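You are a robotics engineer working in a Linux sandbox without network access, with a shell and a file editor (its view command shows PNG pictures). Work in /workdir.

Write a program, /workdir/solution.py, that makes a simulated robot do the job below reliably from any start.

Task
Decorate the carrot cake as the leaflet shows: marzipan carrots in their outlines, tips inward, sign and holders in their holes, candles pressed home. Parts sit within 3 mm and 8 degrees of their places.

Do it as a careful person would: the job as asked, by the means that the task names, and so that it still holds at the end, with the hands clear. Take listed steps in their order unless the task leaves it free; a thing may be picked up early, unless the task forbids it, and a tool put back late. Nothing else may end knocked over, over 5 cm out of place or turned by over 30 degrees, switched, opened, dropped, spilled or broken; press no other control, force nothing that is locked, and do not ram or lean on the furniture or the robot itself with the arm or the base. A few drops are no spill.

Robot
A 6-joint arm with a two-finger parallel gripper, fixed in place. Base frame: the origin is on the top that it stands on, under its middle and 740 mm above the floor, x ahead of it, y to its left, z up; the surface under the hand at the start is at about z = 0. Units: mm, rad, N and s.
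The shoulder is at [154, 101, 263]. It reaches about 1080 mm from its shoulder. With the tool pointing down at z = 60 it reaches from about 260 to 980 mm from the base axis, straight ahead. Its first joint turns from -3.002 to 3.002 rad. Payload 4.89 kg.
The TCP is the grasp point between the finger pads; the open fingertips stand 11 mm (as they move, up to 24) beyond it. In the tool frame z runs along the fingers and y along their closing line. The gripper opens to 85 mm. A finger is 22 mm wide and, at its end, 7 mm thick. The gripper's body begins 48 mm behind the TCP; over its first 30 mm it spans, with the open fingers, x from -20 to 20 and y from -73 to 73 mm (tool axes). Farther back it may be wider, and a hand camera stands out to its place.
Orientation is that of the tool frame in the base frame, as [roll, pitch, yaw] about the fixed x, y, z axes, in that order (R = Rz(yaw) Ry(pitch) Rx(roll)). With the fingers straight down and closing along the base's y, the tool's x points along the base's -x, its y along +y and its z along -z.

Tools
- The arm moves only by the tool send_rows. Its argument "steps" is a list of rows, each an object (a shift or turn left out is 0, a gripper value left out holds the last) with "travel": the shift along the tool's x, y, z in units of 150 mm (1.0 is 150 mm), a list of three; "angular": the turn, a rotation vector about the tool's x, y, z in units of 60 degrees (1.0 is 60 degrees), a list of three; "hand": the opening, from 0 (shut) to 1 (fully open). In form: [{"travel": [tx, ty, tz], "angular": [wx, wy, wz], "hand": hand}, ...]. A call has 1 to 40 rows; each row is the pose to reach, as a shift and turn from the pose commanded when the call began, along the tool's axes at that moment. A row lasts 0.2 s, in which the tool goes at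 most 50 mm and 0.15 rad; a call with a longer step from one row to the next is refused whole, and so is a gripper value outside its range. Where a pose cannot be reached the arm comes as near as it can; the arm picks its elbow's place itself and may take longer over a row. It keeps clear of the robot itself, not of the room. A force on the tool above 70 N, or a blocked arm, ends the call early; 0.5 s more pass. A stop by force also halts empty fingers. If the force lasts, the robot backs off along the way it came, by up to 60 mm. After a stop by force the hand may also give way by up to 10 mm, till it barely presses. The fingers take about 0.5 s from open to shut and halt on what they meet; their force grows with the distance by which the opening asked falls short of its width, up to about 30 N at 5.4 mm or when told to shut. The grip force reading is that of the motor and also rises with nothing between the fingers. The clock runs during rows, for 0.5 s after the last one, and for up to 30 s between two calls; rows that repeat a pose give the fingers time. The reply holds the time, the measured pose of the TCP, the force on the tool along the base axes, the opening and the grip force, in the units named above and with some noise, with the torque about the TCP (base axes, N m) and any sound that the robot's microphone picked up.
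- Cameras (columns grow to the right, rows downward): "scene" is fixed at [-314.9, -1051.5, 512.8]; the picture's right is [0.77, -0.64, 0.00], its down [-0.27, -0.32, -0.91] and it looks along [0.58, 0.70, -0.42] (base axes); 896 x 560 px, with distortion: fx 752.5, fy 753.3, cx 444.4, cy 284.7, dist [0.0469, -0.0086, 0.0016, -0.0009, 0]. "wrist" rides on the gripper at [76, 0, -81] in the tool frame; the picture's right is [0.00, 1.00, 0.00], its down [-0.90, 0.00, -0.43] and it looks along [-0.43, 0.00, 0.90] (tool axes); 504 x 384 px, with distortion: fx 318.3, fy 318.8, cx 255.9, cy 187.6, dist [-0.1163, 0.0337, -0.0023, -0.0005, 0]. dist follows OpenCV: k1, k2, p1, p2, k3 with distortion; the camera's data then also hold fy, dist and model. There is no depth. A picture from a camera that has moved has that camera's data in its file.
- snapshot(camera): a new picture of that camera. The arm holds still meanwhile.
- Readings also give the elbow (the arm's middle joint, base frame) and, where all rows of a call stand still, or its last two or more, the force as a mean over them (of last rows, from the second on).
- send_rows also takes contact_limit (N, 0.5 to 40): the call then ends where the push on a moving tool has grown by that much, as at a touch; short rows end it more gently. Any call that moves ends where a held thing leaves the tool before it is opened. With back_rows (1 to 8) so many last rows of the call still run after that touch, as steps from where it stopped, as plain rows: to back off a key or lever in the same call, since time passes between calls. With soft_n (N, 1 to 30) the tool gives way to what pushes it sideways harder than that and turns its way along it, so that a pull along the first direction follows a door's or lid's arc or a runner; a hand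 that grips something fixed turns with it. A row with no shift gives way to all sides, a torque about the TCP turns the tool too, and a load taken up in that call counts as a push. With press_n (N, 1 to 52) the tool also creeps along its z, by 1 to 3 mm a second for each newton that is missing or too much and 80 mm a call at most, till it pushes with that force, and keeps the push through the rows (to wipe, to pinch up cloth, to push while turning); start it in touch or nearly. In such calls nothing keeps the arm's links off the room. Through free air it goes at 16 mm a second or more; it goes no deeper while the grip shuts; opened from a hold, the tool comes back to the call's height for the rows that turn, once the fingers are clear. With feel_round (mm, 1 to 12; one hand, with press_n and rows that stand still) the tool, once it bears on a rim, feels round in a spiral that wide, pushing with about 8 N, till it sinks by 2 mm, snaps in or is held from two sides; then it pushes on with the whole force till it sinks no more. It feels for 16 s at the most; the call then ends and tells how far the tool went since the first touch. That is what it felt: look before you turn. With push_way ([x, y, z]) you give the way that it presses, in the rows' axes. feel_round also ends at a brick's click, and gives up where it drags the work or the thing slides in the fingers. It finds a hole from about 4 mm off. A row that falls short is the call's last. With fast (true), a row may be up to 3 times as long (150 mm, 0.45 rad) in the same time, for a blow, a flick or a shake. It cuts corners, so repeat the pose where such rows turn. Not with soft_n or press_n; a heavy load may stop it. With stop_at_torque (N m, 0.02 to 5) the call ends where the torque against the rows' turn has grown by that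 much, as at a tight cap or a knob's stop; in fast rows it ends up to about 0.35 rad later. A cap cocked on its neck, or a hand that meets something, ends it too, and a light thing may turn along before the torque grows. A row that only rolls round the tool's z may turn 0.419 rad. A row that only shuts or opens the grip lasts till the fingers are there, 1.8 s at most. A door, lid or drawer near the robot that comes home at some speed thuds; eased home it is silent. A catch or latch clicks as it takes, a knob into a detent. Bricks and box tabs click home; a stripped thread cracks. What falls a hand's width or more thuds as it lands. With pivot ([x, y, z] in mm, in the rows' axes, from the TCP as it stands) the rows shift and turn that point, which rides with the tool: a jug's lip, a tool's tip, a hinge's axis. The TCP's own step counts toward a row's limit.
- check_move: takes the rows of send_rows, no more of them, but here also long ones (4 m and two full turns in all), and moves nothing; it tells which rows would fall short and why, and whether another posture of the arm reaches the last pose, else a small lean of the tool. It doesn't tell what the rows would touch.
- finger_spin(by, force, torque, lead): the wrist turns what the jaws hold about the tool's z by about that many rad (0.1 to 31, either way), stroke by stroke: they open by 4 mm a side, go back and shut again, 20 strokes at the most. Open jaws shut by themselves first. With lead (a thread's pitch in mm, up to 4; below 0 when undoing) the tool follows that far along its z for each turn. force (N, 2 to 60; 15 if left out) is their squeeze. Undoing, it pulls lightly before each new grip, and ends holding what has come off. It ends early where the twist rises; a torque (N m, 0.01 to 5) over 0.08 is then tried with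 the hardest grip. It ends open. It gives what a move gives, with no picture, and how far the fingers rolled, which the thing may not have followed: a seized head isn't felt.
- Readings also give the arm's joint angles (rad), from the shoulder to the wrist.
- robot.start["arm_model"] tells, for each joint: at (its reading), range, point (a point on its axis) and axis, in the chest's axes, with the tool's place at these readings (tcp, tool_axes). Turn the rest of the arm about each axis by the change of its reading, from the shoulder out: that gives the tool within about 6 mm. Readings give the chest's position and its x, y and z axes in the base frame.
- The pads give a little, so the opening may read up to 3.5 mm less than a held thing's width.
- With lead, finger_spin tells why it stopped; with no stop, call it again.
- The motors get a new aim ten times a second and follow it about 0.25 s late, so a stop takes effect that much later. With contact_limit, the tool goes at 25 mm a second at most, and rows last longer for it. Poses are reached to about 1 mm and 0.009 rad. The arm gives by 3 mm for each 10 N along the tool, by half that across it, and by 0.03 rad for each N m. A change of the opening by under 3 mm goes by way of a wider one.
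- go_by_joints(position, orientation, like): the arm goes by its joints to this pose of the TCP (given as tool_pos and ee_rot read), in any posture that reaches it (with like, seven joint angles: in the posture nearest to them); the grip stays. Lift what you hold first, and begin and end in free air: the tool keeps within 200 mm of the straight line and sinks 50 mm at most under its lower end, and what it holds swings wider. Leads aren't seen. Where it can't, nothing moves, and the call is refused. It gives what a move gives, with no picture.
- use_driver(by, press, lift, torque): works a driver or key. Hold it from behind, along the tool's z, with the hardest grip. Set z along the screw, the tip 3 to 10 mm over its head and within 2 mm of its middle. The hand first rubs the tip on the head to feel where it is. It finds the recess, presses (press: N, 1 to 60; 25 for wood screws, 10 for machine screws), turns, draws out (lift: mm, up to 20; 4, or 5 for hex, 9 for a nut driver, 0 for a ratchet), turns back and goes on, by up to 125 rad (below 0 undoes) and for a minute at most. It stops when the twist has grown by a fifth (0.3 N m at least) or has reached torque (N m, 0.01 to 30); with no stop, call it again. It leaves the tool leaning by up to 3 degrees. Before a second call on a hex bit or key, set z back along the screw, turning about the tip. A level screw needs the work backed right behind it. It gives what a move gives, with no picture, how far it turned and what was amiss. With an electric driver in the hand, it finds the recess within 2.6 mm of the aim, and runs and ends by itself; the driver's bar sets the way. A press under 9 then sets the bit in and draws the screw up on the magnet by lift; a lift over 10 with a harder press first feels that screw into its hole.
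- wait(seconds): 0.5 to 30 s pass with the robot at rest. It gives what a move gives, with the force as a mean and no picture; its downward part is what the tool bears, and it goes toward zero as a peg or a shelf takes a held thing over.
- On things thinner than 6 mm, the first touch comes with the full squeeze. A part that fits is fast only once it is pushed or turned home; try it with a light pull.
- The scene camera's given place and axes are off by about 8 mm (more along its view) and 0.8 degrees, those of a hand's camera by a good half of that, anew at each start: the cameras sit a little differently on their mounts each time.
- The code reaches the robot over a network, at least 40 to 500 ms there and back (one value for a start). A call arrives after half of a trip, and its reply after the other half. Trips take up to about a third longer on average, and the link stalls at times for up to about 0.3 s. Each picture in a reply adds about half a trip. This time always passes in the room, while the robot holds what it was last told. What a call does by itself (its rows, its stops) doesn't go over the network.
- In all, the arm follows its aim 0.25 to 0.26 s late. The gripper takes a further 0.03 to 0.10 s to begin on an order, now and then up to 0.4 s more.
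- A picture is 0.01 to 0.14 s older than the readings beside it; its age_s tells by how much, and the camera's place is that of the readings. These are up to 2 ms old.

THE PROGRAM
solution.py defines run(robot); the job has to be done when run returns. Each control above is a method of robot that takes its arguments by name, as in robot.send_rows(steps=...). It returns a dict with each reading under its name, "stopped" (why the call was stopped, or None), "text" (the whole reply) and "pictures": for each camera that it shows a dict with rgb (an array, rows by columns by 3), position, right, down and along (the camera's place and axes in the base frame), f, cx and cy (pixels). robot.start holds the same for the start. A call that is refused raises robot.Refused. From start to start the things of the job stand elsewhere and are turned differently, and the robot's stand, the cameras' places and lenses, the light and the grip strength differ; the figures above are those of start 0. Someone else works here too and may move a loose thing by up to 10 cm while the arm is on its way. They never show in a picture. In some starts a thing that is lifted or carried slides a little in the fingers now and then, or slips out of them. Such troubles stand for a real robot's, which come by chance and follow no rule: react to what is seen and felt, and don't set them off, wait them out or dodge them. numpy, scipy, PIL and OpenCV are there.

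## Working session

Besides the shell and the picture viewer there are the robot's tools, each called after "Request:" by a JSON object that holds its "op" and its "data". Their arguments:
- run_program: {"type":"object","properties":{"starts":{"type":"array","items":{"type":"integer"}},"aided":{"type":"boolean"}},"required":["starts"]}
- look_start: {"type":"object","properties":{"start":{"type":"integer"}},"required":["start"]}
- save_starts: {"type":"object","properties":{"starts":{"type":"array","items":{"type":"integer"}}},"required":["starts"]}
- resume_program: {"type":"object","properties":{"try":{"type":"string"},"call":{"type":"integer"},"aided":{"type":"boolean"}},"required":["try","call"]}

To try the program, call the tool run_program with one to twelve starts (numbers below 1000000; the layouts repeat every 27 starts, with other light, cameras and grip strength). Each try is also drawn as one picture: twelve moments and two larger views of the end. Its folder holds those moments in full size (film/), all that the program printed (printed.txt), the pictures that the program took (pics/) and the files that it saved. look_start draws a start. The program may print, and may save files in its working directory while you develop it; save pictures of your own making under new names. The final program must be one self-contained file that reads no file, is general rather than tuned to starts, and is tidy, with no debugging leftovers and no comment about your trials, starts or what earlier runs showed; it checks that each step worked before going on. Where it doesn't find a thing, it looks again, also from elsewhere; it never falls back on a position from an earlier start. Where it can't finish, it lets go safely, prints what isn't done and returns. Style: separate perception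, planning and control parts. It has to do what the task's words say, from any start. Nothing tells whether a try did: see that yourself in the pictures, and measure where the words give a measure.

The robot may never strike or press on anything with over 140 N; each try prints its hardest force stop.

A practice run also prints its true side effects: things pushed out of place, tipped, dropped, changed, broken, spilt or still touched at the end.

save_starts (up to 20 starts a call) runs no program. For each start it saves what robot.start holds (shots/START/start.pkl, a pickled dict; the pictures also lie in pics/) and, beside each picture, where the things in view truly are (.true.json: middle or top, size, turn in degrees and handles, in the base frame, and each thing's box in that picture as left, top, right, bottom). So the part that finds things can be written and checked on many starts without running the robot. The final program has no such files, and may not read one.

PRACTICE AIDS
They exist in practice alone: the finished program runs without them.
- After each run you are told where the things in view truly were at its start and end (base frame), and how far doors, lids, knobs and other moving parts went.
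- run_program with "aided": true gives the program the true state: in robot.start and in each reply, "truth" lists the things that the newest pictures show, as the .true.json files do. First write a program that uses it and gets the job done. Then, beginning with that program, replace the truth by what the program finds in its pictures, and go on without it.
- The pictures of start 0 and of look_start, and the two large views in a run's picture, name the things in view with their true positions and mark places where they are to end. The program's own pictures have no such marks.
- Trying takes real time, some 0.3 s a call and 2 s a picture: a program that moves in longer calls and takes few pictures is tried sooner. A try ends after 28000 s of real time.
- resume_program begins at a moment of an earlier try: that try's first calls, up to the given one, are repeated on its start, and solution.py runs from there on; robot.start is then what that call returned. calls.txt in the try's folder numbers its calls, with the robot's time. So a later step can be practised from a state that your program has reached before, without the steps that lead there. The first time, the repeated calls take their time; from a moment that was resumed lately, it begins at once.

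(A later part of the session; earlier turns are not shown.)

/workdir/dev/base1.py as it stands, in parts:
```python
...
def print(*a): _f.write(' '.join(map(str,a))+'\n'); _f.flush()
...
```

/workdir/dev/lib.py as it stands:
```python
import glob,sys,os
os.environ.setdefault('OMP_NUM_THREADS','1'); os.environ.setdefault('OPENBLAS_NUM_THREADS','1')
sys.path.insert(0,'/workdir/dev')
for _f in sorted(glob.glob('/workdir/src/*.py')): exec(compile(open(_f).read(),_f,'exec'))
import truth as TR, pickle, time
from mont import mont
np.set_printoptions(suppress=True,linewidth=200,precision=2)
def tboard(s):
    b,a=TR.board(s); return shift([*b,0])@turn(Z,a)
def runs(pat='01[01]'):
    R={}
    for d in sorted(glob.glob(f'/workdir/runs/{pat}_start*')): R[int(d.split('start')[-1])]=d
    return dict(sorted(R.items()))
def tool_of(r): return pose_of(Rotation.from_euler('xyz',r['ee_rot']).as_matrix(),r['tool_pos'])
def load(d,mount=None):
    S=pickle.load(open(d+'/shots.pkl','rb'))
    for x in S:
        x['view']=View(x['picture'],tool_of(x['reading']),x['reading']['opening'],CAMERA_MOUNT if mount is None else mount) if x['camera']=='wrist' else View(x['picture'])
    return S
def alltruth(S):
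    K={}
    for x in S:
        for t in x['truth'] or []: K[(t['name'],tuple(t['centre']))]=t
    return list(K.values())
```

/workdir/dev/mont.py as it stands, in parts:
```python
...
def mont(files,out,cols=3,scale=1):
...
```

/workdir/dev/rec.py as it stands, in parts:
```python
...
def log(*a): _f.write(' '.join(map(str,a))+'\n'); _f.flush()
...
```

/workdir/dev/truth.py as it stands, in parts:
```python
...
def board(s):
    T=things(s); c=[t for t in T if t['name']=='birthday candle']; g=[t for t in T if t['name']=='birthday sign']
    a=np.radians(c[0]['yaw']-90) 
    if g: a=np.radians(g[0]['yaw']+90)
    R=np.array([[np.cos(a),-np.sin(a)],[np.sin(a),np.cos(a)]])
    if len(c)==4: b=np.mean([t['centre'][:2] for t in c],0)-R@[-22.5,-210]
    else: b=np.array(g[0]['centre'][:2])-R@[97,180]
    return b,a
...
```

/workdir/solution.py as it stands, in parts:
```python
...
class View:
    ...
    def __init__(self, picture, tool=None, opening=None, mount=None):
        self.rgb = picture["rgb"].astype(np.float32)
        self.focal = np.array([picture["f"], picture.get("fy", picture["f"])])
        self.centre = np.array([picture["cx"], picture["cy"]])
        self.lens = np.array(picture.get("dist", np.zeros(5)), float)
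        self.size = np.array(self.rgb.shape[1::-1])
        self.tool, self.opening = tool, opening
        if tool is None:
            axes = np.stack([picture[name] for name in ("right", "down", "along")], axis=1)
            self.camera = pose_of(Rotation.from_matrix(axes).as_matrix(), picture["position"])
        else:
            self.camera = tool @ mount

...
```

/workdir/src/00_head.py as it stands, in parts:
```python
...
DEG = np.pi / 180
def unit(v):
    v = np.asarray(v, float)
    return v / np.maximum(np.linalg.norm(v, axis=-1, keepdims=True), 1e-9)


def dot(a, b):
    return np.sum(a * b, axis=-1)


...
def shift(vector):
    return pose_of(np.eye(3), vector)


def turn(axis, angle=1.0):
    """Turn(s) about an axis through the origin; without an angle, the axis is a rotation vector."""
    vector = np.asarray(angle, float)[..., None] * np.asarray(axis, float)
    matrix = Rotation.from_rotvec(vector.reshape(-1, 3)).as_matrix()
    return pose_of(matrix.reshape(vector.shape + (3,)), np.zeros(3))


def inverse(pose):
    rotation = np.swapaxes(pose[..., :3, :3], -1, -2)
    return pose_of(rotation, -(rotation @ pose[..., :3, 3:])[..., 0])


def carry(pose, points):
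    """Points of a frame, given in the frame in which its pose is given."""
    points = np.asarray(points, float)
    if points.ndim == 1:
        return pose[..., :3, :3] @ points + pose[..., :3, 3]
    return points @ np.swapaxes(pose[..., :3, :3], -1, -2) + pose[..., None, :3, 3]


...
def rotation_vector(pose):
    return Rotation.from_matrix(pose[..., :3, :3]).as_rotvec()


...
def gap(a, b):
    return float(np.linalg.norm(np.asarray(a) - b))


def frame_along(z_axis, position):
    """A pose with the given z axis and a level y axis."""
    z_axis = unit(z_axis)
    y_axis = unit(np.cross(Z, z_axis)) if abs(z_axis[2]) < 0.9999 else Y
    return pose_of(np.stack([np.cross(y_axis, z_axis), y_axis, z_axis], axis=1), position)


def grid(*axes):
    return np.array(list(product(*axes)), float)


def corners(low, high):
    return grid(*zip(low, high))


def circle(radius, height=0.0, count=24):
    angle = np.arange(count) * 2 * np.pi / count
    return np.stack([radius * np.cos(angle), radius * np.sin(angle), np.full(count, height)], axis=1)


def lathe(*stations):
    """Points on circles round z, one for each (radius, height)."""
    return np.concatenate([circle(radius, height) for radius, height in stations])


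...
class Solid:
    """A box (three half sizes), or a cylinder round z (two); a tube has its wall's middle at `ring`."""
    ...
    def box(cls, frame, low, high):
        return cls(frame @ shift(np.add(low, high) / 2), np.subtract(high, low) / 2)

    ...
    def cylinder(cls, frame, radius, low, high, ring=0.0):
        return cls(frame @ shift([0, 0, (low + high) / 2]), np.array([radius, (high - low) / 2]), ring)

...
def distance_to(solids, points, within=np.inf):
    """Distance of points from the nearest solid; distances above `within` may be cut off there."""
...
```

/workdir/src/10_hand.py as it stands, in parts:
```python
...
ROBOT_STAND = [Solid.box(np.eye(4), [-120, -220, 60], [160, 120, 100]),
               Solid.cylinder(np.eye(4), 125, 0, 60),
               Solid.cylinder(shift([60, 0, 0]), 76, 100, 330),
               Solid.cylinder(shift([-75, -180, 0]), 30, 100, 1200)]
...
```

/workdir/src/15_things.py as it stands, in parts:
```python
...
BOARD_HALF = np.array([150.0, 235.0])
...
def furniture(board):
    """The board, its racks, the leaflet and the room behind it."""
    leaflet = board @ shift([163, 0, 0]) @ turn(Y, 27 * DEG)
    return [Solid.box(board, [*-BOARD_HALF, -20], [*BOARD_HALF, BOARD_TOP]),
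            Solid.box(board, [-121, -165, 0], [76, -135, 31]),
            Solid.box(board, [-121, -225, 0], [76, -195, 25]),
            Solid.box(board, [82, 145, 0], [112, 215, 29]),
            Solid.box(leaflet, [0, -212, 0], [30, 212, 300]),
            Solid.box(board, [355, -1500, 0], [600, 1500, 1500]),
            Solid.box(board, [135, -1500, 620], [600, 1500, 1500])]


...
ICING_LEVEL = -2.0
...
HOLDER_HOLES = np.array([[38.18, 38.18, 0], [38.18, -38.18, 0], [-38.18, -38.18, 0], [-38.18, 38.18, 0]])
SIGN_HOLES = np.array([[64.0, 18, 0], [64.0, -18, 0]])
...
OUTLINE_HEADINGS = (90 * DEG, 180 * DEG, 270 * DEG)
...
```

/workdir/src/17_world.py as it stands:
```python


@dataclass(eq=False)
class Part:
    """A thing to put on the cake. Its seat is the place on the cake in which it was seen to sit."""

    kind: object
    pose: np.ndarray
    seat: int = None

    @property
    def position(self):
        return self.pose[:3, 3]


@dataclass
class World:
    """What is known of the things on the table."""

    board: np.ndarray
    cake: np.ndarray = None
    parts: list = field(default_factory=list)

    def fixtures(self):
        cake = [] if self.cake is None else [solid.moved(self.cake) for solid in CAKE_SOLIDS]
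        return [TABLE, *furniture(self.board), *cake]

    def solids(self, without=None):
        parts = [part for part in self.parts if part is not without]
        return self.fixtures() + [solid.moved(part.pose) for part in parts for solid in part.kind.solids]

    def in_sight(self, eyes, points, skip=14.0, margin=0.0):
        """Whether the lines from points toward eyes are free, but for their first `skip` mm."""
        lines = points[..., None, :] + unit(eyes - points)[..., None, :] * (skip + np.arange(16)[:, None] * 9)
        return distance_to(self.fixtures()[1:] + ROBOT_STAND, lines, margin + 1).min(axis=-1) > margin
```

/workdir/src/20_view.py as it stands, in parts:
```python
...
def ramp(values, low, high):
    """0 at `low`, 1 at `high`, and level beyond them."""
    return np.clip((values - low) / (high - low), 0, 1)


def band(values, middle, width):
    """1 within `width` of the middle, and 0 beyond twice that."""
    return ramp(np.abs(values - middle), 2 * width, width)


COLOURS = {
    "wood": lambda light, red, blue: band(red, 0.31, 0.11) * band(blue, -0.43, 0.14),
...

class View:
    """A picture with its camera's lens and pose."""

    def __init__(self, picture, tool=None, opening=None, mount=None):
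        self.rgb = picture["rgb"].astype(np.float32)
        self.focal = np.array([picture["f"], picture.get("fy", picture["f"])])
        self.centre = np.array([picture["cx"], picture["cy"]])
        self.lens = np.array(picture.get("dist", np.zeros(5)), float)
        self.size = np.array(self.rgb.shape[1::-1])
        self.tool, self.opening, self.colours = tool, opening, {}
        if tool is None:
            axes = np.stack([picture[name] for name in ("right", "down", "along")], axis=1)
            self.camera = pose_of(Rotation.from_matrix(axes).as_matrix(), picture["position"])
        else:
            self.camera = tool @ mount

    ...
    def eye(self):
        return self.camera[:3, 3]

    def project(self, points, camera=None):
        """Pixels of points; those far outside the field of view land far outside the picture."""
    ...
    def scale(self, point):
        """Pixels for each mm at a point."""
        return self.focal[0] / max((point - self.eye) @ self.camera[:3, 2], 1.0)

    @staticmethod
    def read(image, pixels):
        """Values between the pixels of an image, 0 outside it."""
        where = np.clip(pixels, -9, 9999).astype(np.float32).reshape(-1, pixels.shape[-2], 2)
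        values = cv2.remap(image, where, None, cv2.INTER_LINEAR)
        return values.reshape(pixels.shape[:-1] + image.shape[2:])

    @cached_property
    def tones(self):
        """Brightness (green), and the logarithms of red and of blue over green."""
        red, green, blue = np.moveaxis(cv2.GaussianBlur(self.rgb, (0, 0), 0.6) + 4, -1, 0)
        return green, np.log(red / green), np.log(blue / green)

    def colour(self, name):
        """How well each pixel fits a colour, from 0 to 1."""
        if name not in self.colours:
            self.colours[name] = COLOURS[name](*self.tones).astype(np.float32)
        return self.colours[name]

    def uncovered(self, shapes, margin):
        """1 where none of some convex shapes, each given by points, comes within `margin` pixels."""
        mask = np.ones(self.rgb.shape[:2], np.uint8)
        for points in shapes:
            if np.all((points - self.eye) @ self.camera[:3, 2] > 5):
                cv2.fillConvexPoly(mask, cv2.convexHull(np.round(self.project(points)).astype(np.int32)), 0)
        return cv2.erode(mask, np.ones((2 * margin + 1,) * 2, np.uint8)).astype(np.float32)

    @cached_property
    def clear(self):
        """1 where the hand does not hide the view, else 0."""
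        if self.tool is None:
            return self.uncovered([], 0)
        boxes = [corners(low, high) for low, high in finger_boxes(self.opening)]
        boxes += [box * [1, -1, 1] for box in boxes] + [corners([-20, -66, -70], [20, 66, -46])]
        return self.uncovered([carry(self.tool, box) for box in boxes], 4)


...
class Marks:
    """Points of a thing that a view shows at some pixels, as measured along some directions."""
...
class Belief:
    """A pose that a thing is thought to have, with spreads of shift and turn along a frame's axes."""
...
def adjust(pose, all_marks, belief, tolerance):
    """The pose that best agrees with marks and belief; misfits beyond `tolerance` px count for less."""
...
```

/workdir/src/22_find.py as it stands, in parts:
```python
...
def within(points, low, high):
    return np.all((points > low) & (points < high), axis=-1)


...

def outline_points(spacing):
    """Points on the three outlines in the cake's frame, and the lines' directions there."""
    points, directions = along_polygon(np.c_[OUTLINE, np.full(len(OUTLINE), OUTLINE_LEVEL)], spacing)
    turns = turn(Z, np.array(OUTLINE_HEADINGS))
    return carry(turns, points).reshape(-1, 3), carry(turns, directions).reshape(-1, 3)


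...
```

View /workdir/pics/a.png

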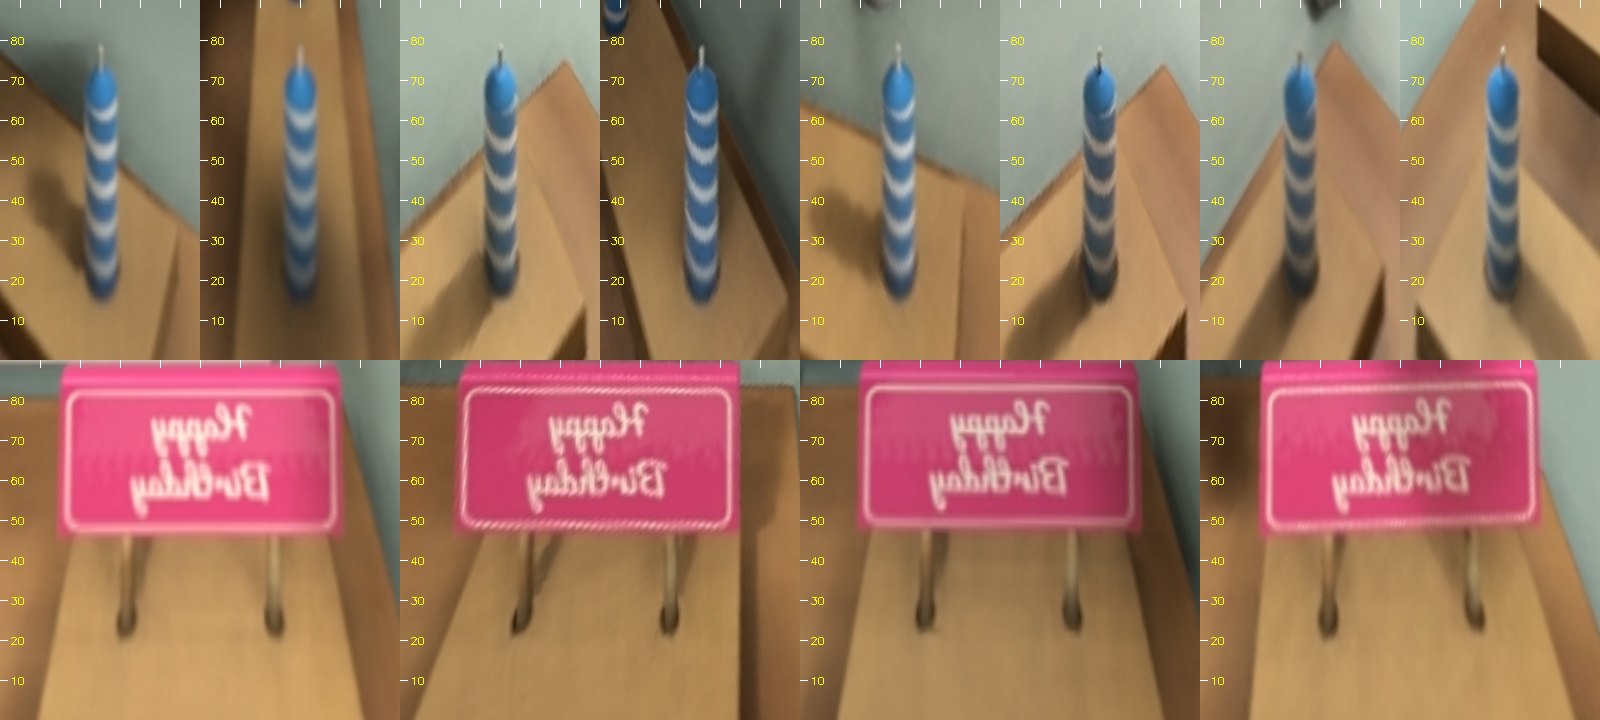

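View /workdir/pics/b.png

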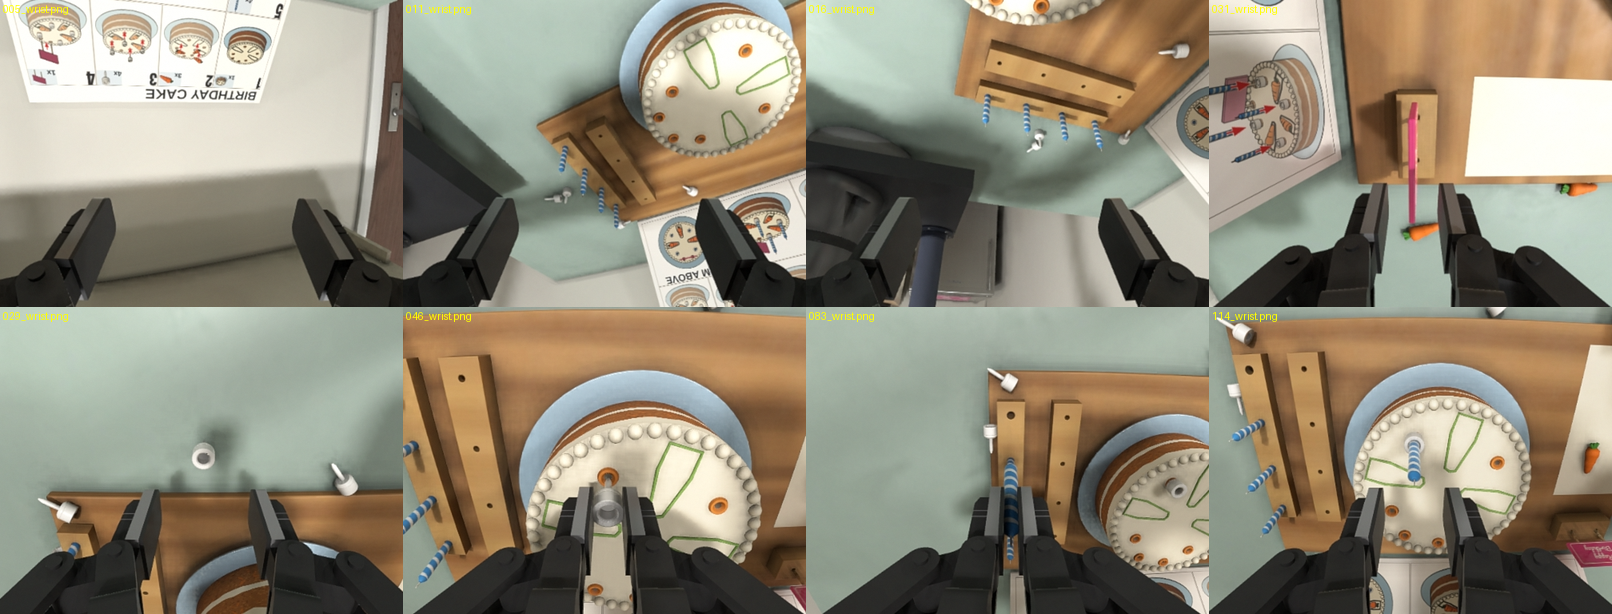

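```bash
cd /workdir && cat > src/16_kinds.py <<'E'


# ======================================================================================
# Shapes: the decorations, each in a frame whose z is up when it sits on the cake
# ======================================================================================


@dataclass(eq=False)
class Kind:
    """A sort of decoration."""

    name: str
    colour: str             # the colour by which it is spotted
    pieces: list            # its convex pieces, as (colour, points on the surface)
    solids: list            # what the hand keeps clear of
    rests: list             # turns in which it can lie on a level surface
    leans: list             # turns in which it may lie against something
    seats: list             # its places in the cake's frame
    round: bool = False     # whether it is alike all round its z axis

    @cached_property
    def points(self):
        return np.concatenate([points for _, points in self.pieces])

    def height(self, rotation):
        """How high its origin is above a surface on which it lies so turned."""
        return -(self.points @ rotation[..., 2, :3, None])[..., 0].min(axis=-1)


def carrot_section(x, radius):
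    """A slice of the carrot, which is flattened underneath."""
    y, z, _ = circle(radius).T
    return np.c_[np.full(len(y), x), y, np.maximum(0.9 * z + 0.72 * radius, 0) - 6.5]


def carrot_leaf(side):
    root, end = np.array([8.5, 0.8 * side, 0]), np.array([16.3, 4.3 * side, 1.5])
    return carry(frame_along(end - root, root), lathe((1.4, 0), (1.7, gap(root, end))))


CARROT_MIDDLE = -5.0
CARROT = Kind(
    "carrot", "orange",
    pieces=[("orange", np.concatenate([carrot_section(*station) for station in
                                       ((-27, 1.5), (-25, 2.9), (4.5, 8), (8.5, 5.5), (9.7, 3))])),
            *(("green", carrot_leaf(side)) for side in (-1, 0, 1))],
    solids=[Solid.box(np.eye(4), [-10, -8, -6.5], [17, 8, 6.5]), Solid.box(np.eye(4), [-27, -5, -6.5], [-10, 5, 2])],
    rests=[np.eye(4), turn(X, np.pi) @ turn(Y, 16 * DEG)],
    leans=[turn(X, angle * DEG) for angle in (-115, -60, 60, 115)],
    seats=[turn(Z, heading) @ shift([44 - CARROT_MIDDLE, 0, ICING_LEVEL + 6.5]) for heading in OUTLINE_HEADINGS])

HOLDER_TIP = -26.0
HOLDER = Kind(
    "holder", "white",
    pieces=[("white", lathe((8, 7), (8, -3), (7.3, -7))), ("white", lathe((2, -7), (2, -21), (0.7, HOLDER_TIP)))],
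    solids=[Solid.cylinder(np.eye(4), 8, -7, 7), Solid.cylinder(np.eye(4), 2, HOLDER_TIP, -7)],
    rests=[turn(Y, 90 * DEG), turn(Y, np.pi), np.eye(4)],
    leans=[turn(Y, 65 * DEG), turn(Y, 115 * DEG)],
    seats=[shift(hole + 7.2 * Z) for hole in HOLDER_HOLES], round=True)

SIGN_FOOT = -58.0
SIGN = Kind(
    "sign", "pink",
    pieces=[("pink", corners([-2, -35, -18], [2, 35, 18]))],
    solids=[Solid.box(np.eye(4), [-2, -35, -18], [2, 35, 18]), Solid.box(np.eye(4), [-2, -20, SIGN_FOOT], [2, 20, -18])],
    rests=[turn(Y, 90 * DEG), turn(Y, -90 * DEG)],
    leans=[],
    seats=[shift(SIGN_HOLES.mean(axis=0) + 33.2 * Z)])

CANDLE_FOOT = -31.0
CANDLE_IN_HOLDER = shift([0, 0, -2 - CANDLE_FOOT])
CANDLE = Kind(
    "candle", "blue",
    pieces=[("stripes", lathe((4, CANDLE_FOOT), (4, 27), (1.8, 31)))],
    solids=[Solid.cylinder(np.eye(4), 4, CANDLE_FOOT, 31), Solid.cylinder(np.eye(4), 0.6, 31, 37)],
    rests=[turn(Y, 90 * DEG), np.eye(4)],
    leans=[turn(Y, 75 * DEG), turn(Y, 105 * DEG)],
    seats=[seat @ CANDLE_IN_HOLDER for seat in HOLDER.seats], round=True)
E
python3 - <<'E'
s=open('/workdir/src/20_view.py').read()
a=s.index('COLOURS = {'); b=s.index('class View')
s=s[:a]+'''# Colours go by brightness and by tones: the logarithms of red and of blue over green, 0 for white.
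TABLE_TONES = np.array([-0.10, -0.025])
COLOURS = {
    "wood": lambda light, red, blue: band(red, 0.29, 0.11) * band(blue, -0.38, 0.14),
    "table": lambda light, red, blue: ramp(red, -0.02, -0.06) * band(blue, -0.03, 0.08) * ramp(light, 40, 70),
    "cream": lambda light, red, blue: band(red, 0.03, 0.06) * band(blue, -0.06, 0.08) * ramp(light, 90, 130),
    "ring": lambda light, red, blue: ramp(red - blue, 0.33, 0.83) * ramp(red, 0.06, 0.18),
    "outline": lambda light, red, blue: ramp(-red - blue, 0.12, 0.85) * ramp(red, 0.04, -0.02),
    "orange": lambda light, red, blue: ramp(red, 0.38, 0.58) * ramp(blue, -0.3, -0.55),
    "green": lambda light, red, blue: ramp(red, -0.05, -0.3) * ramp(blue, -0.15, -0.35),
    "pink": lambda light, red, blue: ramp(red, 0.15, 0.45) * ramp(blue, 0.0, 0.2),
    "blue": lambda light, red, blue: ramp(blue - red, 0.3, 0.55),
    "stripes": lambda light, red, blue: np.maximum(ramp(blue - red, 0.15, 0.3), COLOURS["white"](light, red, blue)),
    "white": lambda light, red, blue: (ramp(red, -0.075, -0.03) * ramp(red, 0.16, 0.07) * ramp(light, 25, 50)
                                       * ramp(blue + 0.8 * np.maximum(red - 0.02, 0), -0.055, -0.02)
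                                       * ramp(blue, 0.1, 0.05)),
}


'''+s[b:]
a=s.index('    @cached_property\n    def tones'); b=s.index('    def uncovered')
s=s[:a]+'''    @cached_property
    def tones(self):
        """Brightness, and the logarithms of red and of blue over green."""
        red, green, blue = np.moveaxis(cv2.GaussianBlur(self.rgb, (0, 0), 0.6) + 4, -1, 0)
        return green, np.log(red / green), np.log(blue / green)

    def colour(self, name):
        """How well each pixel fits a colour, from 0 to 1."""
        key = (name, *self.cast)
        if key not in self.colours:
            light, red, blue = self.tones
            fit = COLOURS[name](light, red - self.cast[0], blue - self.cast[1])
            if name == "white":
                fit = np.where(self.rgb.max(axis=-1) > 251, self._highlights(), fit)
            self.colours[key] = fit.astype(np.float32)
        return self.colours[key]

    def _highlights(self):
        """Overexposed patches that are too small to be the paper or the icing."""
        glaring = (self.rgb.max(axis=-1) > 251).astype(np.uint8)
        size = int(22 * self.focal[0] / max(self.eye[2] - 20, 100))
        wide = cv2.morphologyEx(glaring, cv2.MORPH_OPEN, cv2.getStructuringElement(cv2.MORPH_ELLIPSE, (size, size)))
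        _, patches = cv2.connectedComponents(glaring)
        return ~np.isin(patches, patches[wide > 0]) & (self.rgb.min(axis=-1) > 225)

'''+s[b:]
s=s.replace('''        self.tool, self.opening, self.colours = tool, opening, {}
''','''        self.tool, self.opening = tool, opening
        self.cast, self.colours = np.array([0.02, -0.05]), {}
''')
open('/workdir/src/20_view.py','w').write(s)
s=open('/workdir/src/17_world.py').read()
a=s.index('    def in_sight')
s=s[:a]+'''    def in_sight(self, eyes, points, skip=2.0, margin=-0.3):
        """Whether the lines from points toward eyes are free, but for their first `skip` mm."""
        steps = skip + np.linspace(0, 11.5, 14)[:, None] ** 2
        lines = points[..., None, :] + unit(eyes - points)[..., None, :] * steps
        return distance_to(self.fixtures()[1:] + ROBOT_STAND, lines, margin + 1).min(axis=-1) > margin

    def ground(self, points):
        """The height of the table, board, racks or cake under or over points."""
        levels = np.arange(0, 90.0)
        columns = points[..., None, :] * [1, 1, 0] + levels[:, None] * Z
        return np.max(levels * (distance_to(self.fixtures(), columns, 1) < 0.5), axis=-1)
'''
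open('/workdir/src/17_world.py','w').write(s)
s=open('/workdir/src/15_things.py').read()
s=s.replace("[76, -195, 25]","[76, -195, 22]").replace("[112, 215, 29]","[112, 215, 26]")
open('/workdir/src/15_things.py','w').write(s)
s=open('/workdir/src/22_find.py').read()
s=s.replace('''def outline_points''','''def colour_cast(views, board):
    """The tones that white has in these views, as told by the table round the board."""
    points = grid(np.arange(-280, 140, 8), np.arange(-330, 300, 8), [0])
    points = carry(board, points[~within(points[:, :2], -BOARD_HALF - 40, BOARD_HALF + 40)])
    samples = []
    for view in views:
        pixels = view.project(points)
        light, red, blue = (view.read(tone, pixels) for tone in view.tones)
        plain = (view.read(view.clear, pixels) > 0.9) & (light > 70) & (light < 245) & (red < 0.02)
        samples.append(np.c_[red, blue][plain])
    samples = np.concatenate(samples)
    return np.median(samples, axis=0) - TABLE_TONES if len(samples) > 50 else views[0].cast


def outline_points''')
open('/workdir/src/22_find.py','w').write(s)
E
cat > src/24_parts.py <<'E'


def silhouette(view, kind, pose, spacing=2.5):
    """Points round a thing's outline in a view, with their outward normals and their pieces' numbers."""
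    hulls, found = [], []
    for _, points in kind.pieces:
        pixels = view.project(carry(pose, points))
        ring = cv2.convexHull(pixels.astype(np.float32), returnPoints=False)[:, 0]
        ring = np.r_[ring, ring[0]]
        edges = np.diff(pixels[ring], axis=0)
        run = np.r_[0, np.cumsum(np.linalg.norm(edges, axis=1))]
        count = int(np.clip(run[-1] / spacing, 6, 90))
        stops = (np.arange(count) + 0.5) * run[-1] / count
        edge = np.clip(np.searchsorted(run, stops) - 1, 0, len(edges) - 1)
        share = ((stops - run[edge]) / np.maximum(np.diff(run)[edge], 1e-9))[:, None]
        outward = unit(edges)[:, ::-1] * [1, -1]
        hulls.append((outward, dot(outward, pixels[ring[:-1]])))
        found.append(((1 - share) * points[ring[edge]] + share * points[ring[edge + 1]], outward[edge]))
    points, normals = map(np.concatenate, zip(*found))
    piece = np.repeat(np.arange(len(found)), [len(some) for some, _ in found])
    beyond, outer = view.project(carry(pose, points)) + normals, np.ones(len(points), bool)
    for number, (outward, offsets) in enumerate(hulls):
        outer &= (piece == number) | ((beyond @ outward.T - offsets).max(axis=1) > 0.5)
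    return points[outer], normals[outer], piece[outer]


def edge_marks(view, kind, pose, reach, world=None):
    """Where a thing's outline shows, up to `reach` px from where it should, and how well each point fits."""
    points, normals, piece = silhouette(view, kind, pose)
    placed = carry(pose, points)
    pixels = view.project(placed)
    seen = view.read(view.clear, pixels) > 0.9
    if world is not None:
        seen &= world.in_sight(view.eye, placed + 0.7 * Z)
    points, normals, piece, pixels = points[seen], normals[seen], piece[seen], pixels[seen]
    if not len(points):
        return Marks(view, points, pixels, normals), np.zeros(0)
    steps = np.arange(-reach - 3, reach + 3.1, 0.5)
    lines = pixels[:, None] + normals[:, None] * steps[:, None]
    rgb, own = view.read(view.rgb, lines), np.zeros(lines.shape[:2])
    colours = np.array([colour for colour, _ in kind.pieces])[piece]
    for colour in set(colours):
        own[colours == colour] = view.read(view.colour(colour), lines[colours == colour])
    own = ndimage.uniform_filter1d(own, 5, axis=1)
    drop = np.clip(own[:, 2:-10] - own[:, 10:-2], 0, 1)
    change = np.linalg.norm(rgb[:, 8:-4] - rgb[:, 4:-8], axis=-1) / (rgb[:, 6:-6].mean(axis=-1) + 30)
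    strength, offsets = np.sqrt(change) * (drop + 0.15), steps[6:-6]
    best = (strength * np.exp(-0.5 * (offsets / (1.5 * reach)) ** 2)).argmax(axis=1)
    near = np.abs(np.arange(len(offsets)) - best[:, None]) <= 3
    peak = np.maximum(change - 0.6 * (change * near).max(axis=1, keepdims=True), 0) * near
    offset = peak @ offsets / np.maximum(peak.sum(axis=1), 1e-9)
    rows = np.arange(len(best))
    certainty = ramp(change[rows, best], 0.02, 0.1) * (0.25 + 0.75 * ramp(drop[rows, best], 0.05, 0.45))
    marks = Marks(view, points, pixels + normals * offset[:, None], normals, certainty)
    return marks, certainty * np.exp(-0.5 * (offset / 0.8) ** 2)


def fit_part(views, kind, belief, world=None, reaches=(4, 3, 2, 1.5, 1)):
    """The pose near a believed one at which a thing's outline fits the views, and its score from 0 to 1."""
    pose = belief.pose
    for reach in reaches:
        found = [edge_marks(view, kind, pose, max(reach * view.scale(pose[:3, 3]), 1.5), world)[0] for view in views]
        pose = adjust(pose, [marks for marks in found if len(marks.points)], belief, 0.4 * reach)
    fits = np.concatenate([edge_marks(view, kind, pose, 2, world)[1] for view in views])
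    return pose, fits.sum() / max(len(fits), 25)
E
cat > dev/t_shape.py <<'E'
import lib
from lib import *
from scipy.optimize import least_squares
C=pickle.load(open('dev/cal.pkl','rb'))
def cases(name):
    out=[]
    for s,d in runs().items():
        S=load(d,C[s][0]); w=World(tboard(s),C[s][1]); cast=colour_cast([x['view'] for x in S[:5]],w.board)
        for x in S: x['view'].cast=cast
        for t in alltruth(S):
            V=[x['view'] for x in S if x['tag']==(t['name'],t['centre'])]
            if t['name']==name and len(V)==2: out.append((s,t,V,w))
    return out
def draw(v,kind,pose,size=90,z=3,world=None):
    u=v.project(pose[:3,3]).round(); im=cv2.getRectSubPix(v.rgb,(size+1,size+1),tuple(map(float,u))).astype(np.uint8)
    im=cv2.resize(im,None,fx=z,fy=z,interpolation=cv2.INTER_CUBIC); f=lambda p:((p-u+size/2+.5)*z-.5).round().astype(int)
    for p in f(v.project(carry(pose,silhouette(v,kind,pose)[0]))): cv2.circle(im,tuple(map(int,p)),1,(0,0,255),-1)
    return im
if __name__=='__main__':
    ims=[]
    for s,t,V,w in cases('marzipan carrot'):
        if t['tilt']>2: continue
        P=shift(t['centre'])@turn(Z,t['yaw']*DEG)@shift([5,0,0]); P[2,3]=t['foot_top_z'][0]+6.5
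        p,sc=fit_part(V,CARROT,Belief(P,[5,5,5,.3,.3,.3]),w); E=inverse(P)@p
        print(s,round(sc,2),E[:3,3],np.degrees(rotation_vector(E)))
        if len(ims)<24: ims+=[draw(v,CARROT,p) for v in V]
    mont(ims,'pics/a.png',6,1)
E
./py dev/t_shape.py
```

```text
0 0.74 [-0.31  0.12  0.62] [-4.15  0.24 -0.58]
0 0.78 [-0.9   0.15  0.67] [-0.94  0.58 -0.22]
0 0.85 [-0.7  -0.41  0.46] [ 3.26 -2.02 -0.59]
1 0.79 [ 0.08 -0.79 -0.91] [-3.28  2.81 -1.07]
1 0.75 [-0.47 -0.2   0.48] [-1.58  0.52 -0.25]
2 0.76 [-0.04  0.05  1.88] [0.51 0.78 0.84]
2 0.84 [-0.12 -0.47  0.14] [-1.54 -1.58  0.48]
2 0.71 [-0.88  0.29 -0.08] [-5.15 -0.84 -0.55]
3 0.74 [0.58 0.09 2.19] [-4.07 -2.4   0.36]
3 0.8 [-0.45  0.09  0.27] [13.26  1.5   1.55]
3 0.78 [-0.56  0.57  0.79] [-2.58 -3.73 -0.49]
5 0.81 [-0.23  0.24  0.54] [-5.16 -2.82  0.38]
5 0.74 [-0.67  0.08  0.8 ] [-3.09  1.37 -0.87]
6 0.82 [-0.01 -0.05 -0.16] [-2.94 -1.61  0.14]
6 0.76 [ 0.09 -0.23  0.38] [ 5.87 -0.09  1.17]
8 0.83 [-0.81 -1.37 -1.23] [-2.97 -0.21 -1.09]
8 0.75 [ 0.01 -0.3   1.58] [-18.25   2.42  -4.07]
9 0.71 [-0.52  0.17  1.06] [-7.81  4.13 -1.43]
9 0.8 [-0.76 -0.25 -1.11] [-5.8  -3.05 -1.99]
9 0.8 [-0.38  0.19  0.55] [ 8.09 -0.4   1.49]
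10 0.76 [-0.44  0.6   0.64] [-15.11  -2.34  -1.46]
10 0.8 [-0.38 -0.05  1.01] [ 1.25 -1.87 -0.88]
10 0.72 [-0.38  0.17  1.55] [ 0.75 -4.75  2.17]
11 0.8 [-0.28 -0.09  0.33] [-1.53  0.13 -0.13]
11 0.77 [-0.08  1.05 -0.82] [7.34 4.28 1.04]
11 0.71 [-0.23  0.27  0.38] [-1.33  2.2   0.43]
12 0.82 [-0.08  0.49 -0.21] [ 3.57 -1.94  1.15]
12 0.75 [-0.6  -0.14  0.06] [10.69  3.41  1.88]
12 0.74 [-0.62  0.18  0.77] [-5.63 -0.68 -1.04]
13 0.8 [-0.79  0.11  0.29] [3.07 0.85 0.09]
13 0.76 [-0.07 -0.19  0.37] [ 1.37  1.89 -0.06]
13 0.82 [-0.5  -0.66 -0.14] [-1.04  0.31  0.62]
14 0.79 [0.36 0.61 1.61] [ 1.94 -2.04  0.36]
14 0.76 [-0.48 -0.01  1.55] [-6.44  0.98 -0.88]
14 0.79 [-1.18 -0.4  -0.65] [-0.67 -0.06 -0.07]
18 0.58 [-0.43 -0.22  2.31] [ 8.04 -4.45  0.07]
18 0.82 [-0.41 -0.26  1.5 ] [ 4.7  -2.65  0.64]
19 0.74 [-0.27 -0.27  1.18] [-2.49  0.14 -0.02]
19 0.79 [0.07 0.06 0.3 ] [-9.98  1.57 -0.35]
19 0.83 [-0.47 -0.14  0.29] [-1.4   3.25 -0.56]
20 0.77 [-0.7  -0.19  0.75] [ 2.06 -4.28 -1.08]
```

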